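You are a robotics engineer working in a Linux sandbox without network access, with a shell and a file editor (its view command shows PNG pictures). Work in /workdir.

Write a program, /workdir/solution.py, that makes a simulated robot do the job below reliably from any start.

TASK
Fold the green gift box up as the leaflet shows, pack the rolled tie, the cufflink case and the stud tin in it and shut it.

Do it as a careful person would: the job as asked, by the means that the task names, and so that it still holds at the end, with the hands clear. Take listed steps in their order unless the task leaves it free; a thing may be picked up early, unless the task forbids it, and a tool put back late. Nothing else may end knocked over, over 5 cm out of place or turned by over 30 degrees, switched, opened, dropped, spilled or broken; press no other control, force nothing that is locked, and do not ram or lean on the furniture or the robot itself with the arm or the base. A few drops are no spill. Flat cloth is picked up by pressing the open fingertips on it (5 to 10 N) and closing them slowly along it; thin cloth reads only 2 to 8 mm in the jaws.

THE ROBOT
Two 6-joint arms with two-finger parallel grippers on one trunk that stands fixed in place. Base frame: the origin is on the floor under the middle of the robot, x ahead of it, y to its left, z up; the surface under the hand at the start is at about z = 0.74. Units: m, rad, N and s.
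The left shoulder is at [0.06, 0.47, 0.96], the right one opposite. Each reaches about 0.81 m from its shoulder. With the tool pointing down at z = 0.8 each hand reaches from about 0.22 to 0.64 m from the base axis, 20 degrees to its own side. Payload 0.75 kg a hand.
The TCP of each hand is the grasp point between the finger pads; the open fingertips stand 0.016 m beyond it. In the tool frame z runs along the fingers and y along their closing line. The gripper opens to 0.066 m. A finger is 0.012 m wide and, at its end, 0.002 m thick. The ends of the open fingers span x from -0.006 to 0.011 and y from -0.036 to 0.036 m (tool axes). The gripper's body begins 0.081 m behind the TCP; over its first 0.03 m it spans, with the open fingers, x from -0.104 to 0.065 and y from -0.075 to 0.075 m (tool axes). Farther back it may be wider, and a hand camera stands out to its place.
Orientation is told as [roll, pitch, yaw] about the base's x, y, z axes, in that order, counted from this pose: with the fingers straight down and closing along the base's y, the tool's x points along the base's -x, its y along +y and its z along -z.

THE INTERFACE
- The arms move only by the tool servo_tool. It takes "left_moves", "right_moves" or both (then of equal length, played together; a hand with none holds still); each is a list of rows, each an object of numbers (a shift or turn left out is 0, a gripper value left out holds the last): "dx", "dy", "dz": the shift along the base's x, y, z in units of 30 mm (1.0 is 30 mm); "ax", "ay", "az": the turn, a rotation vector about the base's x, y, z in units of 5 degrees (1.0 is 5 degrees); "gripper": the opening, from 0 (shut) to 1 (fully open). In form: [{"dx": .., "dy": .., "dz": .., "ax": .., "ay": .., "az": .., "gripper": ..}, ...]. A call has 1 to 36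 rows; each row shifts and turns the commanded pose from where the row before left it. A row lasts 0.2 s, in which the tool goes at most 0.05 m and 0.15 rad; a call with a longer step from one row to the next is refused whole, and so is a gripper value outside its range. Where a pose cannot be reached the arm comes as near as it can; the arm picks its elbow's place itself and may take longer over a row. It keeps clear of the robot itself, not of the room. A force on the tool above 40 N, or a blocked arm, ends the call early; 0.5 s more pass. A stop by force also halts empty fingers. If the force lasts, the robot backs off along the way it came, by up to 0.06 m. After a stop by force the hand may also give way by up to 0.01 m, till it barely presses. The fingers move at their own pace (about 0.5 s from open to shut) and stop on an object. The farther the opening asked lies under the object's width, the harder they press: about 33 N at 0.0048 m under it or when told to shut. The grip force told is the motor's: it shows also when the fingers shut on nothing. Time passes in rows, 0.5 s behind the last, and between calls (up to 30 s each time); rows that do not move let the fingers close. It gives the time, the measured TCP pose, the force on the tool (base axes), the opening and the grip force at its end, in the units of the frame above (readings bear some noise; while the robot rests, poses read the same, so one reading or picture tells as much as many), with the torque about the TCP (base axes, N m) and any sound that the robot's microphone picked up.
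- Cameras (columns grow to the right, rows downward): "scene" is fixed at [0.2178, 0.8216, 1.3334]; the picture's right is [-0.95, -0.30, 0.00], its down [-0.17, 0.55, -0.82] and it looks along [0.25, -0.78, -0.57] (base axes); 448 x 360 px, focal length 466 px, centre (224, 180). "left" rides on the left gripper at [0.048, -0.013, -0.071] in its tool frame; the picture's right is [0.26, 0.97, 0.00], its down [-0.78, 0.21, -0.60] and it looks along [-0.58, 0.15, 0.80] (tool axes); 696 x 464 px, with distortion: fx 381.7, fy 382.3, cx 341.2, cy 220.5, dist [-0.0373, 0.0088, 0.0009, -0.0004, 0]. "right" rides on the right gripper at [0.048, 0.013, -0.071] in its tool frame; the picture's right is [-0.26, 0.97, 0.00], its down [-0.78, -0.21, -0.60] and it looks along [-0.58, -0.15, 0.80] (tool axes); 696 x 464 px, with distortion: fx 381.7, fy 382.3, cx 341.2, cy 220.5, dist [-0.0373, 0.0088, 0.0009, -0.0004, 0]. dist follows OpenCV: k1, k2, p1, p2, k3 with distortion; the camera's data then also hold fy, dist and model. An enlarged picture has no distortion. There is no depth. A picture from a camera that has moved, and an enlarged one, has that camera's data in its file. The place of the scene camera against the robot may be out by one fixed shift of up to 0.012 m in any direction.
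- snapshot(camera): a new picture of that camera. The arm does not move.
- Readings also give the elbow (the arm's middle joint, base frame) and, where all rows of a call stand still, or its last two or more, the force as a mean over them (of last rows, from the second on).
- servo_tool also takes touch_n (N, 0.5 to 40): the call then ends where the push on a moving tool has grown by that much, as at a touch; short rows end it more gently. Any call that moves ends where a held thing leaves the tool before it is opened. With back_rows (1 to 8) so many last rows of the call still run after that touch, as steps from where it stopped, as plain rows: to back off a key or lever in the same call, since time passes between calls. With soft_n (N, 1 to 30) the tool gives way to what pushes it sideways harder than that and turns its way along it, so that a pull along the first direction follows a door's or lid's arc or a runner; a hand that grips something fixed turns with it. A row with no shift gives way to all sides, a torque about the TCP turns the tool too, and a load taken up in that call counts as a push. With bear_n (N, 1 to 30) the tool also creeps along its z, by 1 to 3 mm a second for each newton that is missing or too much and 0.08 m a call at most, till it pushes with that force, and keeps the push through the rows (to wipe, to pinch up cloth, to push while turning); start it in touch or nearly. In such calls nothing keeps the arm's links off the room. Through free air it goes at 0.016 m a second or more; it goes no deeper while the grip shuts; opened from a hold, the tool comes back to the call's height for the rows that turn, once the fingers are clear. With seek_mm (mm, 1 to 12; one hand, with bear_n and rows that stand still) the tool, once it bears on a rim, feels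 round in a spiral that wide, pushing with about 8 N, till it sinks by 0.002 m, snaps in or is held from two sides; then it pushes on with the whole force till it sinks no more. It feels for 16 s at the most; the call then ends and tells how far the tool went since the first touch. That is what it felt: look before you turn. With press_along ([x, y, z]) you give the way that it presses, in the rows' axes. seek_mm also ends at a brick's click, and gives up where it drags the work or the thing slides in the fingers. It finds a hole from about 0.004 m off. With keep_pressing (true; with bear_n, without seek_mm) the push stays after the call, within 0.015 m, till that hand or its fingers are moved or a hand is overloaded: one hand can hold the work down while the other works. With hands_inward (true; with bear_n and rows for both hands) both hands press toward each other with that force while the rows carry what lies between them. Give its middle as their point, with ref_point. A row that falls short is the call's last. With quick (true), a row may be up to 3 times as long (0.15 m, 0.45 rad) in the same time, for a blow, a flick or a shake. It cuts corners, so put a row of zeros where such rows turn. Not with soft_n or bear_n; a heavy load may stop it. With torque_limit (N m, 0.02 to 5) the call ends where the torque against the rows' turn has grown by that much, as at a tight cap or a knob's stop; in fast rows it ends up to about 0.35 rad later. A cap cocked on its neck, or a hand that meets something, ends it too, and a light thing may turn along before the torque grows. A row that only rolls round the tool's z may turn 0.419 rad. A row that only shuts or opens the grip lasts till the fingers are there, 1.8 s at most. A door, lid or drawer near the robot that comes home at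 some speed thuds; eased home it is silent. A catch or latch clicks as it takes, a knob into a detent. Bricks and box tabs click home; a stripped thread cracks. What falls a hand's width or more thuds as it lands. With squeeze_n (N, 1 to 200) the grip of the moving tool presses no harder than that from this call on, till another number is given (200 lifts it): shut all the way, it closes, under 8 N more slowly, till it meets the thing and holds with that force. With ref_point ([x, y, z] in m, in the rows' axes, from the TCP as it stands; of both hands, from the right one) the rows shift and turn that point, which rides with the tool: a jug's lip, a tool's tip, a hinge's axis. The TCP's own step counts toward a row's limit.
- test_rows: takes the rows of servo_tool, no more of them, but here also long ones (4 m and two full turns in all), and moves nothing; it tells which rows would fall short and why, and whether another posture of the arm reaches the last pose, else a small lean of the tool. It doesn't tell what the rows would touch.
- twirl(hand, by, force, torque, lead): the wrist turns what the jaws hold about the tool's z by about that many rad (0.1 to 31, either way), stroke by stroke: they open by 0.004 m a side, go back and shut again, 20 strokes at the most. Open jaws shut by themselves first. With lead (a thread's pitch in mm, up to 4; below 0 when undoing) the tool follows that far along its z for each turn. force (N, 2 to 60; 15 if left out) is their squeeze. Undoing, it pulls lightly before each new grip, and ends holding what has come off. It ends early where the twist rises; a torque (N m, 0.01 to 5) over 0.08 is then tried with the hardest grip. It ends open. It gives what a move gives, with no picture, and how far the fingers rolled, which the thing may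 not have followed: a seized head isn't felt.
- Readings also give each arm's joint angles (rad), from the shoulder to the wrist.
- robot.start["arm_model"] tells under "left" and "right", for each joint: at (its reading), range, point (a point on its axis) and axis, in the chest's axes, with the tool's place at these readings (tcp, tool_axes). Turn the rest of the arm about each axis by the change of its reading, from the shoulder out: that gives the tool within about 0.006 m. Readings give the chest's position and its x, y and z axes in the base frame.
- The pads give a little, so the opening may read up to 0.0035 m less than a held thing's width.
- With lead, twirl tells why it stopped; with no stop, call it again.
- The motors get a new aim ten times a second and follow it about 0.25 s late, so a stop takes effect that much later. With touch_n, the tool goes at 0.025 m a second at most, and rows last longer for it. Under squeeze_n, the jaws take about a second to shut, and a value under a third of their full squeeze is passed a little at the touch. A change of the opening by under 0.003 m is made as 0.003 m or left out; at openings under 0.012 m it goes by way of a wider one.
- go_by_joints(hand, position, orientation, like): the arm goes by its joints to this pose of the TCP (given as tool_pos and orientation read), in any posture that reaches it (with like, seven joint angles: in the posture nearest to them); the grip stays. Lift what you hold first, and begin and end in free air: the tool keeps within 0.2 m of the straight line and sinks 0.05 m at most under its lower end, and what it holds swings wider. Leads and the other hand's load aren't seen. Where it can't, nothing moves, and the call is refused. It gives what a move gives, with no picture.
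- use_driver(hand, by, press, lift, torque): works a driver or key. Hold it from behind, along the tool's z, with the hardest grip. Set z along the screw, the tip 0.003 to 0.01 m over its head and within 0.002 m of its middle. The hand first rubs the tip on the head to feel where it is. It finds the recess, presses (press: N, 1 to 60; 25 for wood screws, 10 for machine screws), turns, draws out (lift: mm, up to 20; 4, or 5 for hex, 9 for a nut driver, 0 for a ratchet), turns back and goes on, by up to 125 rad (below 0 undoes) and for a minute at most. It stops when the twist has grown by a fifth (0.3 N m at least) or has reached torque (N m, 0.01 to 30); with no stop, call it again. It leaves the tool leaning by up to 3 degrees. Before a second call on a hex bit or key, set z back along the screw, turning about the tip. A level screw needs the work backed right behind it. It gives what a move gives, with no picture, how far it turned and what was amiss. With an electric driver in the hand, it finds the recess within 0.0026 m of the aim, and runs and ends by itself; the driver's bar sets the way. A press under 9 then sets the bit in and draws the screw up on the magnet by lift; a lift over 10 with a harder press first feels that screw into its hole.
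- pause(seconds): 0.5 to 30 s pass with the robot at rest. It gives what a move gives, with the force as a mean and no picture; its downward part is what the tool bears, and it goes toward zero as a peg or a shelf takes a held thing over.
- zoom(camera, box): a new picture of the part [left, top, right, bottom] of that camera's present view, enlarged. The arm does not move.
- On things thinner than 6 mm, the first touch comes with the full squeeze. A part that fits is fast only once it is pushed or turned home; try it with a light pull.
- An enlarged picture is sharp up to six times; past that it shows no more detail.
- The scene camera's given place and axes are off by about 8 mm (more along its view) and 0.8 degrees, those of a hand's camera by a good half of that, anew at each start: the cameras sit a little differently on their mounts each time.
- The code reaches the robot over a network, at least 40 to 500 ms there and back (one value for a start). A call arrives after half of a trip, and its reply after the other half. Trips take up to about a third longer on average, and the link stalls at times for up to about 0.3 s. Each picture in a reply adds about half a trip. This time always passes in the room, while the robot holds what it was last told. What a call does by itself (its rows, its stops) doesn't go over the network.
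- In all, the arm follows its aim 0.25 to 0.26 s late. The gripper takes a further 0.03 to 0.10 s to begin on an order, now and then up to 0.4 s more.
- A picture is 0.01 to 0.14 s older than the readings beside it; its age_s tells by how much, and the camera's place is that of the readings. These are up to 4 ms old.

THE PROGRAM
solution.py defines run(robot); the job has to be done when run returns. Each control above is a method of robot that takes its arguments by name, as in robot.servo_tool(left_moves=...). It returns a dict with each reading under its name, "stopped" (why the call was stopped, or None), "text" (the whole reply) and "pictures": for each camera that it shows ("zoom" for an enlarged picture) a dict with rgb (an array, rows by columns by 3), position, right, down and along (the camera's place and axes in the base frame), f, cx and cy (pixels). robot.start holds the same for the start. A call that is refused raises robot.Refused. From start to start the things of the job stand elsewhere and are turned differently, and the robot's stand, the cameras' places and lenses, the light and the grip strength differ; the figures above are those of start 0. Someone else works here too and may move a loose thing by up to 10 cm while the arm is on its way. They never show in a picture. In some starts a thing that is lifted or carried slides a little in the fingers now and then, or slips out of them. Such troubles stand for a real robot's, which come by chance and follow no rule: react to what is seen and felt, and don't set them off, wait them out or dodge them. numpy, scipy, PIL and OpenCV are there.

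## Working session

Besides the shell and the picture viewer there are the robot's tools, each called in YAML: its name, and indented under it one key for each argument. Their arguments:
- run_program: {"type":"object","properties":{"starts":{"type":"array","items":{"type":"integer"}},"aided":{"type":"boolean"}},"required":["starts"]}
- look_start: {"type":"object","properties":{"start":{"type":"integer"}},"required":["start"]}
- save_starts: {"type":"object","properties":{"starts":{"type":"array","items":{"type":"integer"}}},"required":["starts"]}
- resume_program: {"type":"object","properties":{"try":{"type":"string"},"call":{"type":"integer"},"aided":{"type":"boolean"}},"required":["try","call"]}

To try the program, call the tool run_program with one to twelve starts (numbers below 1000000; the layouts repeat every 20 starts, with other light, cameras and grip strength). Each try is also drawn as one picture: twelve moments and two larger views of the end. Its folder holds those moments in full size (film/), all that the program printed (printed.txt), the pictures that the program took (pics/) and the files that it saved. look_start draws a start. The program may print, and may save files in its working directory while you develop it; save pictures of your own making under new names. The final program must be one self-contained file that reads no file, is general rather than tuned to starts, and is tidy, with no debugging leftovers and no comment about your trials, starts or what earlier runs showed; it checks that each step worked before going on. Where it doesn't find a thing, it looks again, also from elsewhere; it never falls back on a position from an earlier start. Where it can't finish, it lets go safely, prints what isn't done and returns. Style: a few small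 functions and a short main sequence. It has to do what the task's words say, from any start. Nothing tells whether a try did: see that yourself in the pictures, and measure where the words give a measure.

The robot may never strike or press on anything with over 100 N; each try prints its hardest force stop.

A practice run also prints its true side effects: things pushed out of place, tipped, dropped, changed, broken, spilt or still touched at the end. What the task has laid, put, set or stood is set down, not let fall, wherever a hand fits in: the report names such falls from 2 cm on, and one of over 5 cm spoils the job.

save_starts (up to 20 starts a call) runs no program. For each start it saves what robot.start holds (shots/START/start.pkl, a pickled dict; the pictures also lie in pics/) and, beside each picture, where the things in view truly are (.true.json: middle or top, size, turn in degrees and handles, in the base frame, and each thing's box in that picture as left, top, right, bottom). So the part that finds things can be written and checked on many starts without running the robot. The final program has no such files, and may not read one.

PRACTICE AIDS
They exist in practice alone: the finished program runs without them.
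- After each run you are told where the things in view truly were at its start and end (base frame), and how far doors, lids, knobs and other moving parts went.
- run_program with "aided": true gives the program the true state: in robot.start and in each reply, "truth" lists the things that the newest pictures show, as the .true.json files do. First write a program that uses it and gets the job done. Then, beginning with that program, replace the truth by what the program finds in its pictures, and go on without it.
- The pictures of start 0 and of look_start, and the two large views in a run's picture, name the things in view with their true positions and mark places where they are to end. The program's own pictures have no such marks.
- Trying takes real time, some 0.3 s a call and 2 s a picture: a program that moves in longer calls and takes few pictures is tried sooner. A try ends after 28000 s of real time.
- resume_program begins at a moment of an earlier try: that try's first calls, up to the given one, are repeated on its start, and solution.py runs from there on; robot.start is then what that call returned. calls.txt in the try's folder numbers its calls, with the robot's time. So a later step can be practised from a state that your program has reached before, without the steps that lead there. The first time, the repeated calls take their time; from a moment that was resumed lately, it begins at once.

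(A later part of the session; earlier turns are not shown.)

View /workdir/runs/084_start63/film.png

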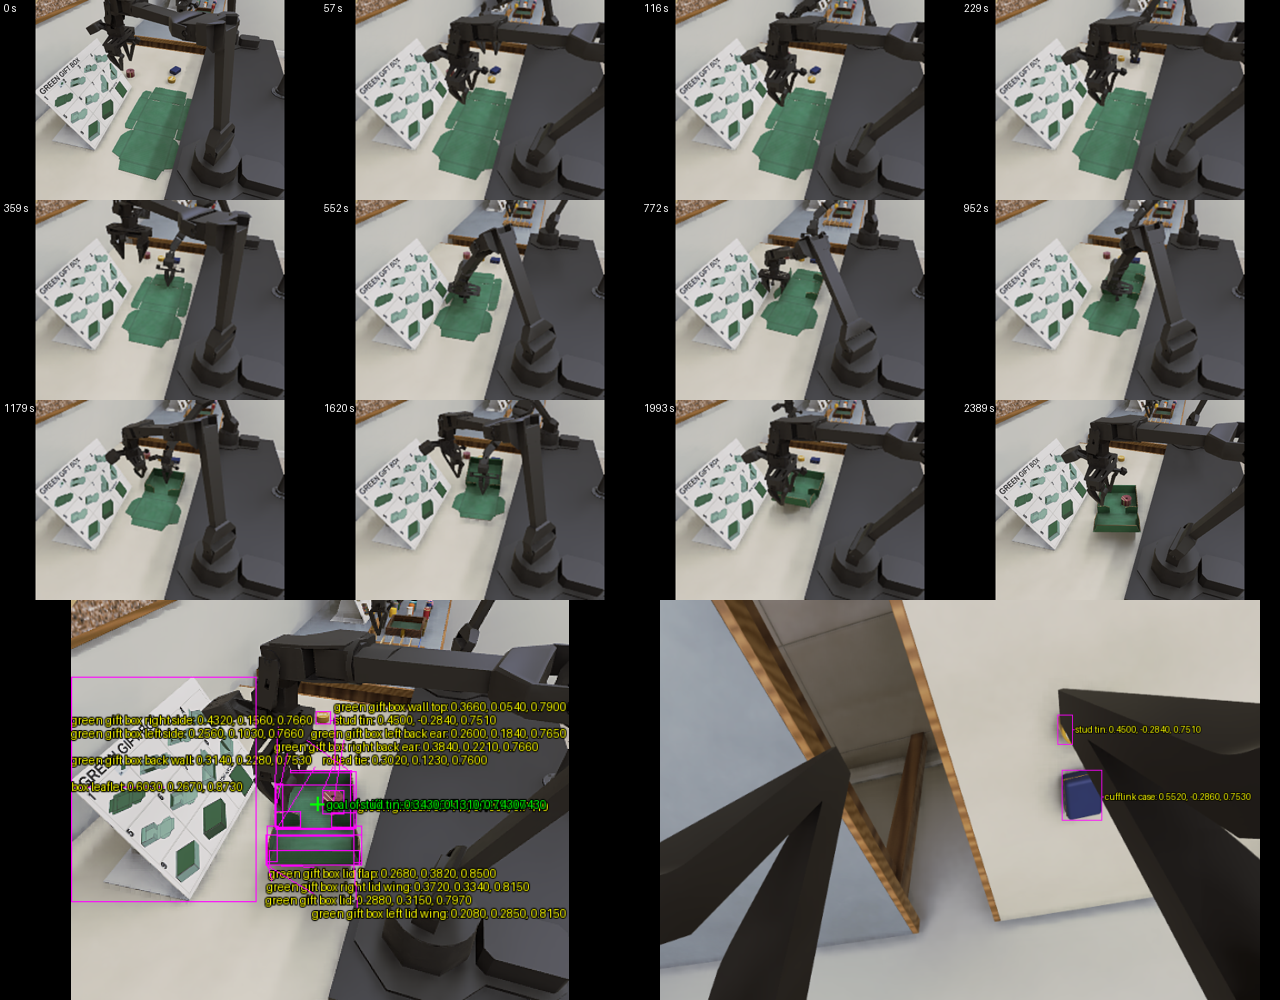

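```bash
cd /workdir; wc -l dev/src/*.py
```

```text
   53 dev/src/a_head.py
  174 dev/src/b_arms.py
   99 dev/src/c_card.py
  193 dev/src/d_sight.py
   50 dev/src/e_things.py
  163 dev/src/f_job.py
  132 dev/src/g_things.py
  195 dev/src/h_creases.py
  141 dev/src/i_walls.py
  124 dev/src/j_lid.py
   18 dev/src/z_main.py
 1342 total
```

```bash
cd /workdir; cat dev/src/j_lid.py dev/src/z_main.py dev/src/g_things.py
```

```text
# ---------------------------------------------------------------- the back wall, the packing and the lid

LAST_PLACE = 338, -25, 0
BACK_CREASE = np.array([0, 81.5, 1.5])
PUSHER = hand(-X, Y, 35)


def press_ear(job, name):
    """Ploughs a back ear flat against its side wall, so that it rests square and out of the back wall's way."""
    arm, side = job.left, 1 if '+' in name else -1
    bring(job, LAST_PLACE if side > 0 else LID_PARTS[-1].place, slack=1.5)
    jaws = lambda inside, v, opening, z=30: tips(hand(-X, Y, 18), (side * (91.5 - inside + opening / 2), v, z), opening)
    job.expect({name: 95})
    pin(job, job.right, 0, -15, z=3, lean=22, closing=-Y, force=15)
    job.approach(arm, jaws(30, 116, 50))
    job.work(arm, jaws(30, 95, 50), jaws(24, 46, 40), pace=6)
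    job.work(arm, jaws(12, 44, 14), pace=6)
    job.clasp(arm, 0, squeeze_n=15)
    job.work(arm, jaws(28, 50, 40), jaws(28, 75, 40, 85), pace=10, squeeze_n=30)
    job.look()


def under_lid(job, back, lid, lap, gap=0):
    """The waypoint at which the far edge of the lid, or of its unbent flap, rests on the slanted fingers lap mm from their tips."""
    edge = BACK_CREASE + 48 * backward(back) + 153.3 * backward(back + lid)
    if job.box['flap'] < 30:
        edge += 39.4 * backward(back + lid + job.box['flap'])
    return tips(PUSHER, edge - lap * backward(55) + (7 + 0.36 * lap + gap) * backward(-35), 0)


def on_lid(back, lid, distance):
    """The waypoint at which the fingertips touch the lid's outer face, at a distance from its crease."""
    slope = back + lid
    point = BACK_CREASE + 48 * backward(back) + distance * backward(slope)
    return tips(PUSHER, point + (1.5 + 5.5 * abs(cos(slope - 55))) * backward(slope - 90), 0)


def lift_lid(job):
    """Slips the left fingers under the lid's far edge and pushes it nearly upright."""
    arm, back, lid = job.left, job.box['back'], job.box['lid']
    R, p, _ = under_lid(job, back, lid, 28)
    job.approach(arm, (R, p + Y * 60, 0))
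    job.work(arm, (R, p + Y * 10, 0))
    job.work(arm, under_lid(job, back, lid, 28, -1), pace=3, push=-Y * 2, squeeze_n=10)
    for a, b, lap in np.linspace((back, lid, 28), (80, 8, 16), 6)[1:]:
        job.work(arm, under_lid(job, a, b, lap), pace=6, push=backward(a + b + 90) * 2)


def stand_back_wall(job):
    loosen(job, 'back', LID_PARTS[0].place)
    job.expect({'back': 31, 'lid': 3})
    pin(job, job.right, 0, 5, z=3, lean=22, closing=-Y, force=20)
    lift_lid(job)
    job.work(job.left, under_lid(job, 60, 8, 16), under_lid(job, 35, 5, 10, 25), pace=10)
    job.loose.discard('back')
    job.look()


def raise_back_wall(job):
    job.persist('raise the back wall', lambda: job.box['back'] > 20, lambda: stand_back_wall(job))


def fold_back(job):
    """Raises the back wall, then bends the wings and the flap, whose creases are loosened while the lid still lies flat."""
    for name in 'back ear+', 'back ear-':
        job.persist(f'square the {name}', lambda: job.box[name] > 85, lambda: press_ear(job, name))
    for crease in LID_PARTS[::-1]:
        loosen(job, crease.name, crease.place)
    raise_back_wall(job)
    for crease in LID_PARTS:
        bend(job, crease)
    raise_back_wall(job)


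def is_packed(job, thing):
    """Whether a thing stands in the box, clear of the wings' and the flap's way down the walls."""
    foot, yaw = job.places[thing.name]
    u, v, _ = job.box.axes.T @ (foot - job.box.at(0, 0, 0) + [about(UP, yaw) @ (*corner, 0) for corner in thing.outline]).T
    return abs(u).max() < 85 and -67 < v.min() and v.max() < 84


def put_in(job, thing):
    """Sets a thing down in the box with the hand upright; one that lies too far or too near for that is moved first."""
    foot, _ = spot(job, thing)
    path = plan_move(job, job.right, thing, job.box.at(*thing.berth, THICK), job.box.axes @ thing.closing, 66, leaning=False)
    if path is None or foot[0] < 265:
        return park(job, thing)
    move_thing(job, job.right, thing, path)
    job.look()
    spot(job, thing)


def pack(job):
    bring(job, LAST_PLACE, slack=1.5)
    for thing in THINGS * 2:
        job.persist(f'pack the {thing.name}', lambda: is_packed(job, thing), lambda: put_in(job, thing), tries=8)


def close_lid(job):
    """The left hand brings the lid over while the right holds the front wall, then steers the flap in behind it."""
    bring(job, LAST_PLACE, slack=2.2)
    left, right = job.arms
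    tucker = lambda v, z: tips(hand(Y, -Y, 30), (0, v, z), 0)
    job.expect({'back': 88, 'lid': 92, 'flap': 87}, {'back': 55, 'lid': 45})
    pin(job, right, 0, -78.5, z=51, lean=35, closing=-Y, force=15)
    lift_lid(job)
    for station in (90, 10, 135), (90, 25, 118), (90, 42, 105):
        job.work(left, on_lid(*station), pace=6)
    job.work(right, tucker(-85, 60), tucker(-115, 66), pace=6)
    for station in (90, 55, 100), (89, 71, 100):
        job.work(left, on_lid(*station), pace=6)
    for point in (-95, 65), (-82, 58), (-68, 55):
        job.work(right, tucker(*point), pace=3)
    job.work(left, on_lid(87, 82, 100), pace=3, push=-UP * 3)
    job.work(right, tucker(-95, 60), tucker(-120, 110), pace=6)
    job.work(left, on_lid(88, 92, 100), pace=3, push=-UP * 2)
    job.work(left, on_lid(88, 80, 100), pace=3)
    job.work(left, on_lid(88, 50, 100), pace=5)
    job.look()


def shut(job):
    box = job.box
    job.persist('shut the lid', lambda: box['back'] + box['lid'] > 176, lambda: close_lid(job), tries=3)
# ---------------------------------------------------------------- the job

def run(robot):
    job = Job(robot)
    try:
        note_things(job, job.calibrate(), least=0.6)
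        clear_the_table(job)
        job.look()
        for crease in SIDES:
            bend(job, crease)
        fold_ears(job)
        fold_front(job)
        fold_back(job)
        pack(job)
        shut(job)
    except (Trouble, robot.Refused) as trouble:
        print(f'The job is not finished: {trouble}')
        job.back_off()
# ---------------------------------------------------------------- handling the things

SURVEY = [(330, -250), (540, -240), (330, -30), (540, -20), (400, 200)]
PARKING = [np.array([x, -290, TABLE]) for x in range(320, 551, 10)]
RELAY = [np.array([x, 50, TABLE + THICK]) for x in range(300, 411, 10)]


def note_things(job, photos, least=0.68):
    """Notes where the things show in the pictures; gives those that do."""
    seen = []
    for thing in THINGS:
        fit, foot, yaw = max((find_thing(thing, photo, job.box.camera(photo)) for photo in photos), key=lambda found: found[0])
        if fit > least:
            job.places[thing.name] = foot, yaw
            seen.append(thing)
    return seen


def stretch(job, point):
    return np.hypot(*(point - job.right.points[1])[:2])


def peer(job, x, y):
    """A picture of a spot of the table from close above."""
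    arm, target = job.right, np.array([x, y, TABLE])
    way = -arm.inward(target)
    back = max(90, stretch(job, target) - 500)
    job.aim(arm, target - way * back + UP * 280, bearing(X, way), target)
    return job.photo(arm)


def spot(job, thing):
    """Where a thing is, seen from close above: first where it last was, then all over the table."""
    job.stand_aside(job.left)
    last = [job.places[thing.name][0][:2]] if thing.name in job.places else []
    for target in last + SURVEY:
        for _ in range(3):
            if thing not in note_things(job, [peer(job, *target)]):
                break
            aimed, target = target, job.places[thing.name][0][:2]
            if np.linalg.norm(target - aimed) < 35:
                return job.places[thing.name]
    raise Trouble(f'the {thing.name} was not found')


def room(job, thing, point):
    """How far a point is from the other things and from the box's walls."""
    rim = job.box.rim()
    walls = rim[rim[:, 2] > 30] - job.box.axes.T @ (point - job.box.at(0, 0, 0))
    return min([np.hypot(*(point - job.places[other.name][0])[:2]) - np.hypot(*other.outline[0])
                for other in THINGS if other is not thing and other.name in job.places] + [np.hypot(*walls.T[:2]).min(initial=999)])


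def grasps(job, arm, thing, leaning):
    """The hand's axes for taking a thing, the most upright and least crowded first."""
    foot, yaw = job.places[thing.name]
    inward, found = arm.inward(foot), []
    turns = [(yaw + 90 + askew + flip, askew) for askew in (0, -12, 12, -24, 24) for flip in (0, 180)]
    for heading, askew in turns if thing is CASE else [(heading, 0) for heading in range(0, 360, 15)]:
        closing = about(UP, heading) @ X
        behind = np.cross(UP, closing)
        crowded = max(0, 22 - min(room(job, thing, foot + closing * 40 * side) for side in (-1, 1)))
        for lean, tilt in [(lean, tilt) for lean in (0, 15, 25, 35, 47, -20, -35) for tilt in (0, 10)] if leaning else [(0, 0)]:
            R = about(behind, -tilt * np.sign(closing @ inward)) @ hand(closing, behind, lean)
            cramped = max(0, 230 + min(30, 45 * abs(closing[0])) + 70 * R[0, 2] - foot[0])  # by the robot's own stand
            cost = abs(askew) / 20 + abs(lean) / 25 + tilt / 4 + crowded / 3 + cramped / 4 - behind @ inward / 4
            found.append((cost, R, behind @ inward))
    return [R for _, R, facing in sorted(found, key=lambda grasp: grasp[0]) if facing > -0.3]


def plan_move(job, arm, thing, goal, closing, height, leaning):
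    """Waypoints from a thing to a goal, low but for the last part, that leave the jaws closing along a line;
    None where the arm has no such way."""
    foot = job.places[thing.name][0]
    there, here = arm.inward(goal), arm.inward(foot)
    freed = foot + (here * 15 if foot[0] > 300 else X * 25) * leaning
    before = goal + (foot - goal) * (min(1, 200 / np.linalg.norm(foot - goal)) if height > 45 else 0.5)
    for R in grasps(job, arm, thing, leaning):
        spin = bearing(R[:, 0], here) + bearing(here, there) + (bearing(there, closing) + 180) % 180 - 90
        path = [tips(about(UP, spin * share) @ R, point + UP * (z + 7), 0) for point, z, share in (
            (foot, 0, 0), (foot, 12, 0), (freed, 42, 0), (before, 42, 0.5), (before, height, 0.7), (goal, height, 1), (goal, 0, 1))]
        if arm.reaches(*path):
            return path


def move_thing(job, arm, thing, path):
    """Picks a thing up, carries it along a path and sets it down; where the way is barred it puts it back."""
    R, p, _ = path[0]
    job.stand_aside(job.other(arm))
    job.reach(arm, R, p - R[:, 2] * 50, OPEN)
    job.follow(arm, [(R, p, OPEN)], pace=6)
    if arm.pose()[1][2] > p[2] + 9:
        raise Trouble(f'the fingers met something above the {thing.name}')
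    job.clasp(arm, 0, squeeze_n=12)
    held = lambda: abs(arm.width - thing.width) < 9
    if not held():
        raise Trouble(f'the jaws missed the {thing.name}')
    try:
        job.follow(arm, path[1:-1], pace=12)
    except Trouble:
        if held():
            job.follow(arm, [(R, np.r_[path[2][1][:2], max(path[2][1][2], arm.pose()[1][2])], 0), path[0]])
        raise
    job.follow(arm, path[-1:], pace=6, push=-UP * 2)
    job.clasp(arm, min(OPEN, thing.width + 12))
    job.places[thing.name] = path[-1][1] + path[-1][0][:, 2] * TIP - UP * 7, 0
    job.rise(arm)


def is_parked(job, thing):
    return job.places[thing.name][0][1] < -260 and stretch(job, job.places[thing.name][0]) < 560


def park(job, thing):
    """Sets a thing down out of the folding's way, where the upright right hand can fetch it;
    one that lies too far over for that hand is first brought nearer by the left."""
    spot(job, thing)
    for arm, places in (job.right, PARKING), (job.left, RELAY):
        goal = max(places, key=lambda place: min(room(job, thing, place), 62) + place[0] / 100)
        path = plan_move(job, arm, thing, goal, Y, 42, leaning=True)
        if path:
            move_thing(job, arm, thing, path)
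            return spot(job, thing)
    raise Trouble(f'the {thing.name} is out of reach')


def clear_the_table(job):
    for thing in THINGS:
        if thing.name not in job.places:
            spot(job, thing)
    for thing in sorted(THINGS, key=lambda thing: -stretch(job, job.places[thing.name][0])):
        job.persist(f'set the {thing.name} aside', lambda: is_parked(job, thing), lambda: park(job, thing), tries=8)
```

```bash
cd /workdir; cat dev/src/a_head.py dev/src/b_arms.py dev/src/f_job.py
```

```text
"""Folds the gift box as its leaflet shows, packs the three things and shuts the lid.

Lengths are in mm, angles in degrees unless they are joint angles. The box's own frame has its origin under the
middle of the floor panel, u along the front wall and v toward the lid; '+' and '-' name the sides by their u.
"""
from collections import namedtuple
from contextlib import suppress

import cv2
import numpy as np
from scipy.spatial.transform import Rotation

X, Y, UP = np.eye(3)
TABLE = 740.0
THICK = 3.0
OPEN = 66.0
TIP = 16.0


class Trouble(Exception):
    pass


def unit(vector):
    return np.asarray(vector, float) / np.linalg.norm(vector)


def turn(vector):
    x, y, z = vector
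    angle = (x * x + y * y + z * z) ** 0.5 + 1e-12
    K = np.array([[0, -z, y], [z, 0, -x], [-y, x, 0]]) / angle
    return np.eye(3) + np.sin(angle) * K + (1 - np.cos(angle)) * K @ K


def turn_of(R):
    return Rotation.from_matrix(R).as_rotvec()


def about(axis, angle):
    return turn(axis * np.radians(angle))


def sin(angle):
    return np.sin(np.radians(angle))


def cos(angle):
    return np.cos(np.radians(angle))


def bearing(a, b):
    """The turn about the upright that takes the direction a to b."""
    return np.degrees(np.arctan2(a[0] * b[1] - a[1] * b[0], a[0] * b[0] + a[1] * b[1]))
# ---------------------------------------------------------------- the arms

LIVE = [0, 1, 3, 4, 5, 6]
TRAIL = np.radians([0.2, 1.0, 0.5, 0.3, 0.28, 0.28])
STIFFNESS = np.array([158.0, 200.0, 320.0, 63.0, 110.0, 30.0])
DOWN = np.diag([-1.0, 1.0, -1.0])
EXACT = np.zeros(11)


def hand(closing, way=Y, lean=0):
    """The tool's axes with the fingers pointing down and closing along a level line, then leant toward way."""
    return about(np.cross(UP, way), lean) @ np.c_[np.cross(UP, closing), closing, -UP]


def tips(R, point, opening, finger=0):
    """The waypoint that puts one fingertip (finger -1 or 1), or the middle between the two, at a point."""
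    return R, point - R @ [0, finger * opening / 2, TIP], opening


class Arm:
    def __init__(self, side, start):
        model, chest = start['arm_model'][side], np.array(start['chest position'])
        self.side, self.sign = side, 1 if side == 'left' else -1
        self.home, self.range = np.array(model['at'])[LIVE], np.array(model['range'])[LIVE]
        self.points = (np.array(model['point'])[LIVE] + chest) * 1000
        self.axes = np.array(model['axis'])[LIVE] / np.linalg.norm(np.array(model['axis'])[LIVE], axis=1)[:, None]
        self.tool = Rotation.from_matrix(np.array(model['tool_axes']).T).as_matrix(), (np.array(model['tcp']) + chest) * 1000
        self.errors = EXACT
        self.read(start)
        self.grip = OPEN
        self.let_be()

    def let_be(self):
        self.goal, self.aim, self.sense, self.load = self.q, self.q, np.zeros(6), np.zeros(6)

    def chain(self, q, errors=EXACT):
        """The tool's pose and the joints' points and axes; errors are the joints' offsets, the base's tilt and its shift."""
        R, points, axes = turn([*errors[6:8], 0]), [], []
        t = self.points[1] - R @ self.points[1] + errors[8:]
        for point, axis, angle in zip(self.points, self.axes, q + errors[:6] - self.home):
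            points.append(R @ point + t)
            axes.append(R @ axis)
            Q = turn(axis * angle)
            R, t = R @ Q, t + R @ (point - Q @ point)
        return R @ self.tool[0], R @ self.tool[1] + t, np.array(points), np.array(axes)

    def inverse(self, R, p, q, errors=EXACT):
        for _ in range(40):
            Rq, pq, points, axes = self.chain(q, errors)
            miss = np.r_[(p - pq) / 200, turn_of(R @ Rq.T)]
            if np.abs(miss).max() < 1e-4:
                break
            J = np.c_[np.cross(axes, pq - points) / 200, axes].T
            step = np.linalg.solve(J.T @ J + 1e-4 * np.eye(6), J.T @ miss)
            q = np.clip(q + step / max(1, np.abs(step).max() / 0.4), *self.range.T)
        return q, np.abs(miss).max() < 1e-3

    def read(self, reply):
        R = Rotation.from_euler('xyz', reply[self.side + '_orientation']).as_matrix() @ DOWN
        self.q = self.inverse(R, 1000 * np.array(reply[self.side + '_tool_pos']), np.array(reply[self.side + '_joint angles'])[LIVE])[0]
        self.width = 1000 * reply[self.side + '_gripper_width']
        self.force = np.linalg.norm(reply[self.side + '_wrist_force'])

    def catch_up(self, before):
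        """Works out from the readings where the motors now aim: a joint that has run freely trails its aim by its friction."""
        ran = (self.q - before) * self.sense > 0.006
        if np.abs(self.aim - self.q).max() > 0.3:  # the arm has chosen another posture
            self.aim = self.inverse(*self.chain(self.aim)[:2], self.q)[0]
        elif ran.any() and not self.load.any():
            self.aim = self.q + np.where(ran, TRAIL * self.sense, np.clip(self.aim - self.q, -TRAIL, TRAIL))
        self.goal = self.aim - TRAIL * self.sense - self.load

    def pose(self, q=None):
        return self.chain(self.q if q is None else q, self.errors)[:2]

    def solve(self, R, p, seed):
        q, reached = self.inverse(R, p, seed, self.errors)
        return q if reached else None

    def posture(self, R, p, elbow=32):
        """Joint angles for a pose, whichever way round the wrist has to roll; None where it is out of reach.
        The wrist keeps off its stop, and the elbow stays bent, since a stretched arm reads its own friction as a great force."""
        for roll in (0, 2.5, -2.5):
            q = self.solve(R, p, np.r_[self.home[:5], roll])
            if q is not None:
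                return q if q[2] > np.radians(elbow) and q[4] < self.range[4, 1] - 0.12 else None

    def inward(self, p):
        return unit((self.points[1] - p) * [1, 1, 0])

    def reaches(self, first, *others):
        """Whether the arm can take up a waypoint and go on from there through others."""
        q = self.posture(*first[:2])
        for R, p, _ in others:
            q = None if q is None else self.solve(R, p, q)
        return q is not None

    def near(self, R, p):
        """The point, drawn toward the shoulder as far as the arm needs."""
        for back in range(0, 250, 10):
            if self.posture(R, p + self.inward(p) * back, elbow=38) is not None:
                return p + self.inward(p) * back
        raise Trouble('a pose is out of reach')


class Rig:
    def __init__(self, robot):
        self.robot = robot
        self.left, self.right = self.arms = [Arm(side, robot.start) for side in ('left', 'right')]
        self.clicks = 0

    def play(self, arm, joints, grips, loads=None, **options):
        """Runs through joint waypoints, leading each joint by what its load and its friction take."""
        rows, before, last = [], arm.q, arm.chain(arm.aim)[:2]
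        turned, loads = arm.goal + arm.load, np.zeros_like(joints) if loads is None else loads
        for arm.goal, arm.grip, arm.load in zip(joints, grips, loads):
            q = arm.goal + arm.load
            moved = np.abs(q - turned) > 0.002
            arm.sense, turned = np.where(moved, np.sign(q - turned), arm.sense), np.where(moved, q, turned)
            arm.aim = q + TRAIL * arm.sense
            R, p = arm.chain(arm.aim)[:2]
            step = np.r_[(p - last[1]) / 30, np.degrees(turn_of(R @ last[0].T)) / 5]
            parts = int(max(np.linalg.norm(step[:3]) / 1.6, np.linalg.norm(step[3:]) / 1.65)) + 1
            rows += [dict(zip(('dx', 'dy', 'dz', 'ax', 'ay', 'az', 'gripper'), map(float, (*step / parts, np.clip(arm.grip / OPEN, 0, 1)))))] * parts
            last = R, p
        for i in range(0, len(rows), 36):
            reply = self.robot.servo_tool(**{arm.side + '_moves': rows[i:i + 36]}, **options)
            self.clicks += reply['text'].count('click')
            stop = reply['stopped'] or ('the arm fell short' if 'out of reach' in reply['text'] else '')
            for each in self.arms:
                each.read(reply)
                if stop:
                    each.let_be()
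            if 'left the tool' in stop and min(grips) > 0:  # card that the jaws only straddle
                k = min(np.abs(np.array(joints) - arm.q).max(1).argmin() + 1, len(joints) - 1)
                return self.play(arm, joints[k:], grips[k:], loads[k:], **options)
            if 'fell short' in stop and np.linalg.norm(arm.pose()[1] - arm.pose(joints[-1])[1]) < 25:
                return
            if stop:
                raise Trouble(stop)
        arm.catch_up(before)

    def follow(self, arm, path, pace=8, push=np.zeros(3), finger=0, **options):
        """Moves the tool along straight lines through (R, p, opening) waypoints, pace mm a row,
        bearing with the force push (N) on the fingertips."""
        joints, grips, loads = [arm.goal], [arm.grip], [arm.load]
        for R, p, grip in path:
            (R0, p0), grip0, load0 = arm.pose(joints[-1]), grips[-1], loads[-1]
            end = arm.solve(R, p, joints[-1])
            if end is None:
                raise Trouble('a pose is out of reach')
            _, _, points, axes = arm.chain(end, arm.errors)
            load = np.cross(axes, p + R @ [0, finger * OPEN / 2, TIP] - points) @ push / 1000 / STIFFNESS
            spin = turn_of(R @ R0.T)
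            n = int(max(max(np.linalg.norm(p - p0), 100 * np.linalg.norm(spin), abs(grip - grip0) / 2) / pace, np.abs(load - load0).max() / 0.006)) + 1
            for k in np.arange(1, n + 1) / n:
                joints.append(arm.inverse(turn(spin * k) @ R0, p0 + (p - p0) * k, joints[-1], arm.errors)[0])
                grips.append(grip0 + (grip - grip0) * k)
                loads.append(load0 + (load - load0) * k)
        self.play(arm, joints[1:], grips[1:], loads[1:], **options)

    def clasp(self, arm, grip, rows=4, **options):
        self.play(arm, [arm.goal] * rows, [grip] * rows, [arm.load] * rows, **options)

    def ease(self, arm):
        """Leaves a push to the joints' friction, so that the motors bear only the push itself."""
        arm.sense = np.zeros(6)
        self.clasp(arm, arm.grip, rows=1)

    def swing(self, arm, R, p, grip):
        """Moves by the joints through free air, to a pose or as near to it as the arm reaches."""
        q = arm.posture(R, arm.near(R, p))
        n = int(np.abs(q - arm.goal).max() / 0.07) + 1
        self.play(arm, np.linspace(arm.goal, q, n + 1)[1:], [grip] * n)
# ---------------------------------------------------------------- moving about and looking

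CAMERA = np.array([48, -13, -71])
SIGHTLINE = unit([-0.385, 0.1, 0.95])
CALIBRATION_VIEWS = [(240, 300, 1080, -10), (300, 60, 1080, 40), (440, 70, 1040, -110),
                     (420, 230, 1100, -140), (370, 300, 1000, -90), (270, 170, 1130, -60)]


class Job(Rig):
    def __init__(self, robot):
        super().__init__(robot)
        self.box = Sight(self.arms)
        self.places = {}
        self.loose = set()
        self.outcomes = ()

    def other(self, arm):
        return self.left if arm is self.right else self.right

    def in_base(self, waypoint):
        return self.box.axes @ waypoint[0], self.box.at(*waypoint[1]), waypoint[2]

    def work(self, arm, *path, push=np.zeros(3), **options):
        """As follow, with the waypoints and the push in the box's frame."""
        self.follow(arm, [self.in_base(waypoint) for waypoint in path], push=self.box.axes @ push, **options)

    def land(self, arm, waypoint, force, most=33, finger=0, **options):
        """Feels for the surface and bears on it with a force, or with less where the arm would read more than most;
        gives the waypoint at which it touches, and the push."""
        R, p, grip = waypoint
        self.work(arm, (R, p - UP * 2, grip), pace=2, push=-UP * 2, finger=finger, **options)
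        touching = R, np.r_[p[:2], arm.pose()[1][2] - TABLE], grip
        self.work(arm, touching, push=-UP * force * 0.6, finger=finger)
        push = -UP * np.clip(force * 0.6 + most - arm.force, force * 0.4, force)
        self.work(arm, touching, push=push, finger=finger)
        return touching, push

    def headroom(self):
        return TABLE + max(130, 60 + self.box.rim()[:, 2].max())

    def rise(self, arm):
        """Takes any push off, then lifts the hand clear of the box."""
        R, p = arm.pose()
        if arm.load.any():
            self.play(arm, np.linspace(arm.goal + arm.load, arm.q, 6)[1:], [arm.grip] * 5)
        if p[2] < self.headroom() - 15:
            heights = min(p[2] + 45, self.headroom()), self.headroom()
            self.follow(arm, [(R, arm.near(R, np.r_[p[:2], z]), arm.grip) for z in heights], pace=14)

    def reach(self, arm, R, p, grip):
        """Comes to a pose from above, with the other hand out of the way if it hovers there."""
        hover = self.other(arm).pose()[1]
        if hover[2] > TABLE + 230 and np.hypot(*(hover - p)[:2]) < 220:
            self.stand_aside(self.other(arm))
        self.rise(arm)
        self.swing(arm, R, np.r_[p[:2], max(self.headroom(), p[2])], grip)
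        self.follow(arm, [(R, p, grip)], pace=15)

    def approach(self, arm, waypoint):
        self.reach(arm, *self.in_base(waypoint))

    def stand_aside(self, arm):
        self.rise(arm)
        self.swing(arm, DOWN, np.array([300, 400 * arm.sign, 1020]), arm.grip)

    def aim(self, arm, place, spin, target=None):
        """Takes the hand's camera to a place, with the hand upright or turned so as to have a target in free view."""
        mirror = np.array([1, arm.sign, 1])
        R = about(UP, spin) @ DOWN
        if target is not None:
            now, wanted = R @ (SIGHTLINE * mirror), unit(target - place)
            R = turn(unit(np.cross(now, wanted)) * np.arccos(now @ wanted)) @ R
        self.rise(arm)
        self.swing(arm, R, place - R @ (CAMERA * mirror), OPEN)

    def photo(self, arm):
        self.clasp(arm, arm.grip, rows=1)
        return Photo(self.robot.snapshot(camera=arm.side)['pictures'][arm.side], arm)

    def watch(self):
        """Takes both hands away, one to either end of the box, and a picture from each."""
        x, y, _ = self.box.at(0, 0, 0)
        for arm in sorted(self.arms, key=lambda arm: arm.load.any()):
            self.rise(arm)
        ahead, aside, spin = (-10, 400, 85) if 'front' in self.box.fixed else (50, 260, 70)
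        self.aim(self.left, np.array([np.clip(x, 320, 380) + ahead, np.clip(y + aside, 260, 400), 1130]), -100)
        self.aim(self.right, np.array([np.clip(x, 320, 400) - 88, np.clip(y, -80, 55) - 165, 1130]), spin)
        return [self.photo(arm) for arm in self.arms]

    def expect(self, *outcomes):
        """Notes the crease angles that the coming step is likely to leave."""
        self.outcomes = outcomes

    def interpret(self, photos, spans):
        """Fits the box to the pictures, as the last step may have left it and as it was before; gives the best fit."""
        box, before, guesses = self.box, self.box.state, []
        for outcome in *self.outcomes, {}:
            box.state = before.copy()
            for name, angle in outcome.items():
                box[name] = angle
            box.locate(photos, spans)
            box.fit(photos, (16, 10, 6))
            for name in [name for name in NAMES if any(name in outcome for outcome in self.outcomes)] * 2:
                box.search(photos, name)
            share = np.mean(box.fit(photos, (8, 5, 3, 3)))
            guesses.append((box.evidence(photos), share, box.state))
        box.state = before
        return max(guesses, key=lambda guess: guess[0])

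    def look(self):
        """Measures where the box is and how its creases stand, searching farther round where it does not show well."""
        for _ in range(2):
            photos, guesses = self.watch(), []
            for spans in (0, 0, 0), (120, 120, 24), (260, 260, 60):
                guesses.append(self.interpret(photos, spans))
                if guesses[-1][1] > 0.72:
                    break
            _, share, self.box.state = max(guesses, key=lambda guess: guess[0])
            if share > 0.5:
                self.outcomes = ()
                return share
        raise Trouble('the box was lost from sight')

    def calibrate(self):
        """Measures the errors of the arms and of their cameras on the flat blank, seen from many sides."""
        box, pictures = self.box, self.robot.start['pictures']
        photos = [Photo(pictures[arm.side], arm) for arm in self.arms]
        box.state[POSE] = 400, 100, 0
        box.locate(photos + [Photo(pictures['scene'])], (200, 260, 60))
        for _ in range(3):
            for arm in self.arms:
                self.stand_aside(self.other(arm))
                shift = (box.at(0, 50, 0)[1] - 50) / 2
                for x, y, z, spin in CALIBRATION_VIEWS:
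                    self.aim(arm, np.array([x, y * arm.sign + shift, z]), spin * arm.sign, box.at(0, 50 + 50 * arm.sign, 0))
                    photos.append(self.photo(arm))
            before = box.state, box.doubt
            if min(box.fit(photos, (50, 40, 25, 15, 8, 4, 3, 3), calibrate=True)[-12:]) > 0.5:
                return photos
            (box.state, box.doubt), photos = before, []
            box.locate(self.watch(), (200, 260, 60))
        raise Trouble('the flat box was not found')

    def back_off(self):
        """After a move that went wrong: lets go and takes the hands away, the upper one first."""
        for arm in sorted(self.arms, key=lambda arm: -arm.pose()[1][2]) * 2:
            with suppress(Trouble, self.robot.Refused):
                self.clasp(arm, min(OPEN, arm.width + 16) if arm.width > 1.5 else 0)
                self.stand_aside(arm)

    def persist(self, what, done, attempt, tries=5):
        """Repeats an attempt, which ends with a look, till the pictures show it done."""
        for _ in range(tries):
            if done():
                return
            try:
                attempt()
            except (Trouble, self.robot.Refused) as trouble:
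                print(f'{what}: {trouble}')
                self.back_off()
                self.look()
        if not done():
            raise Trouble(f'could not {what}')
```

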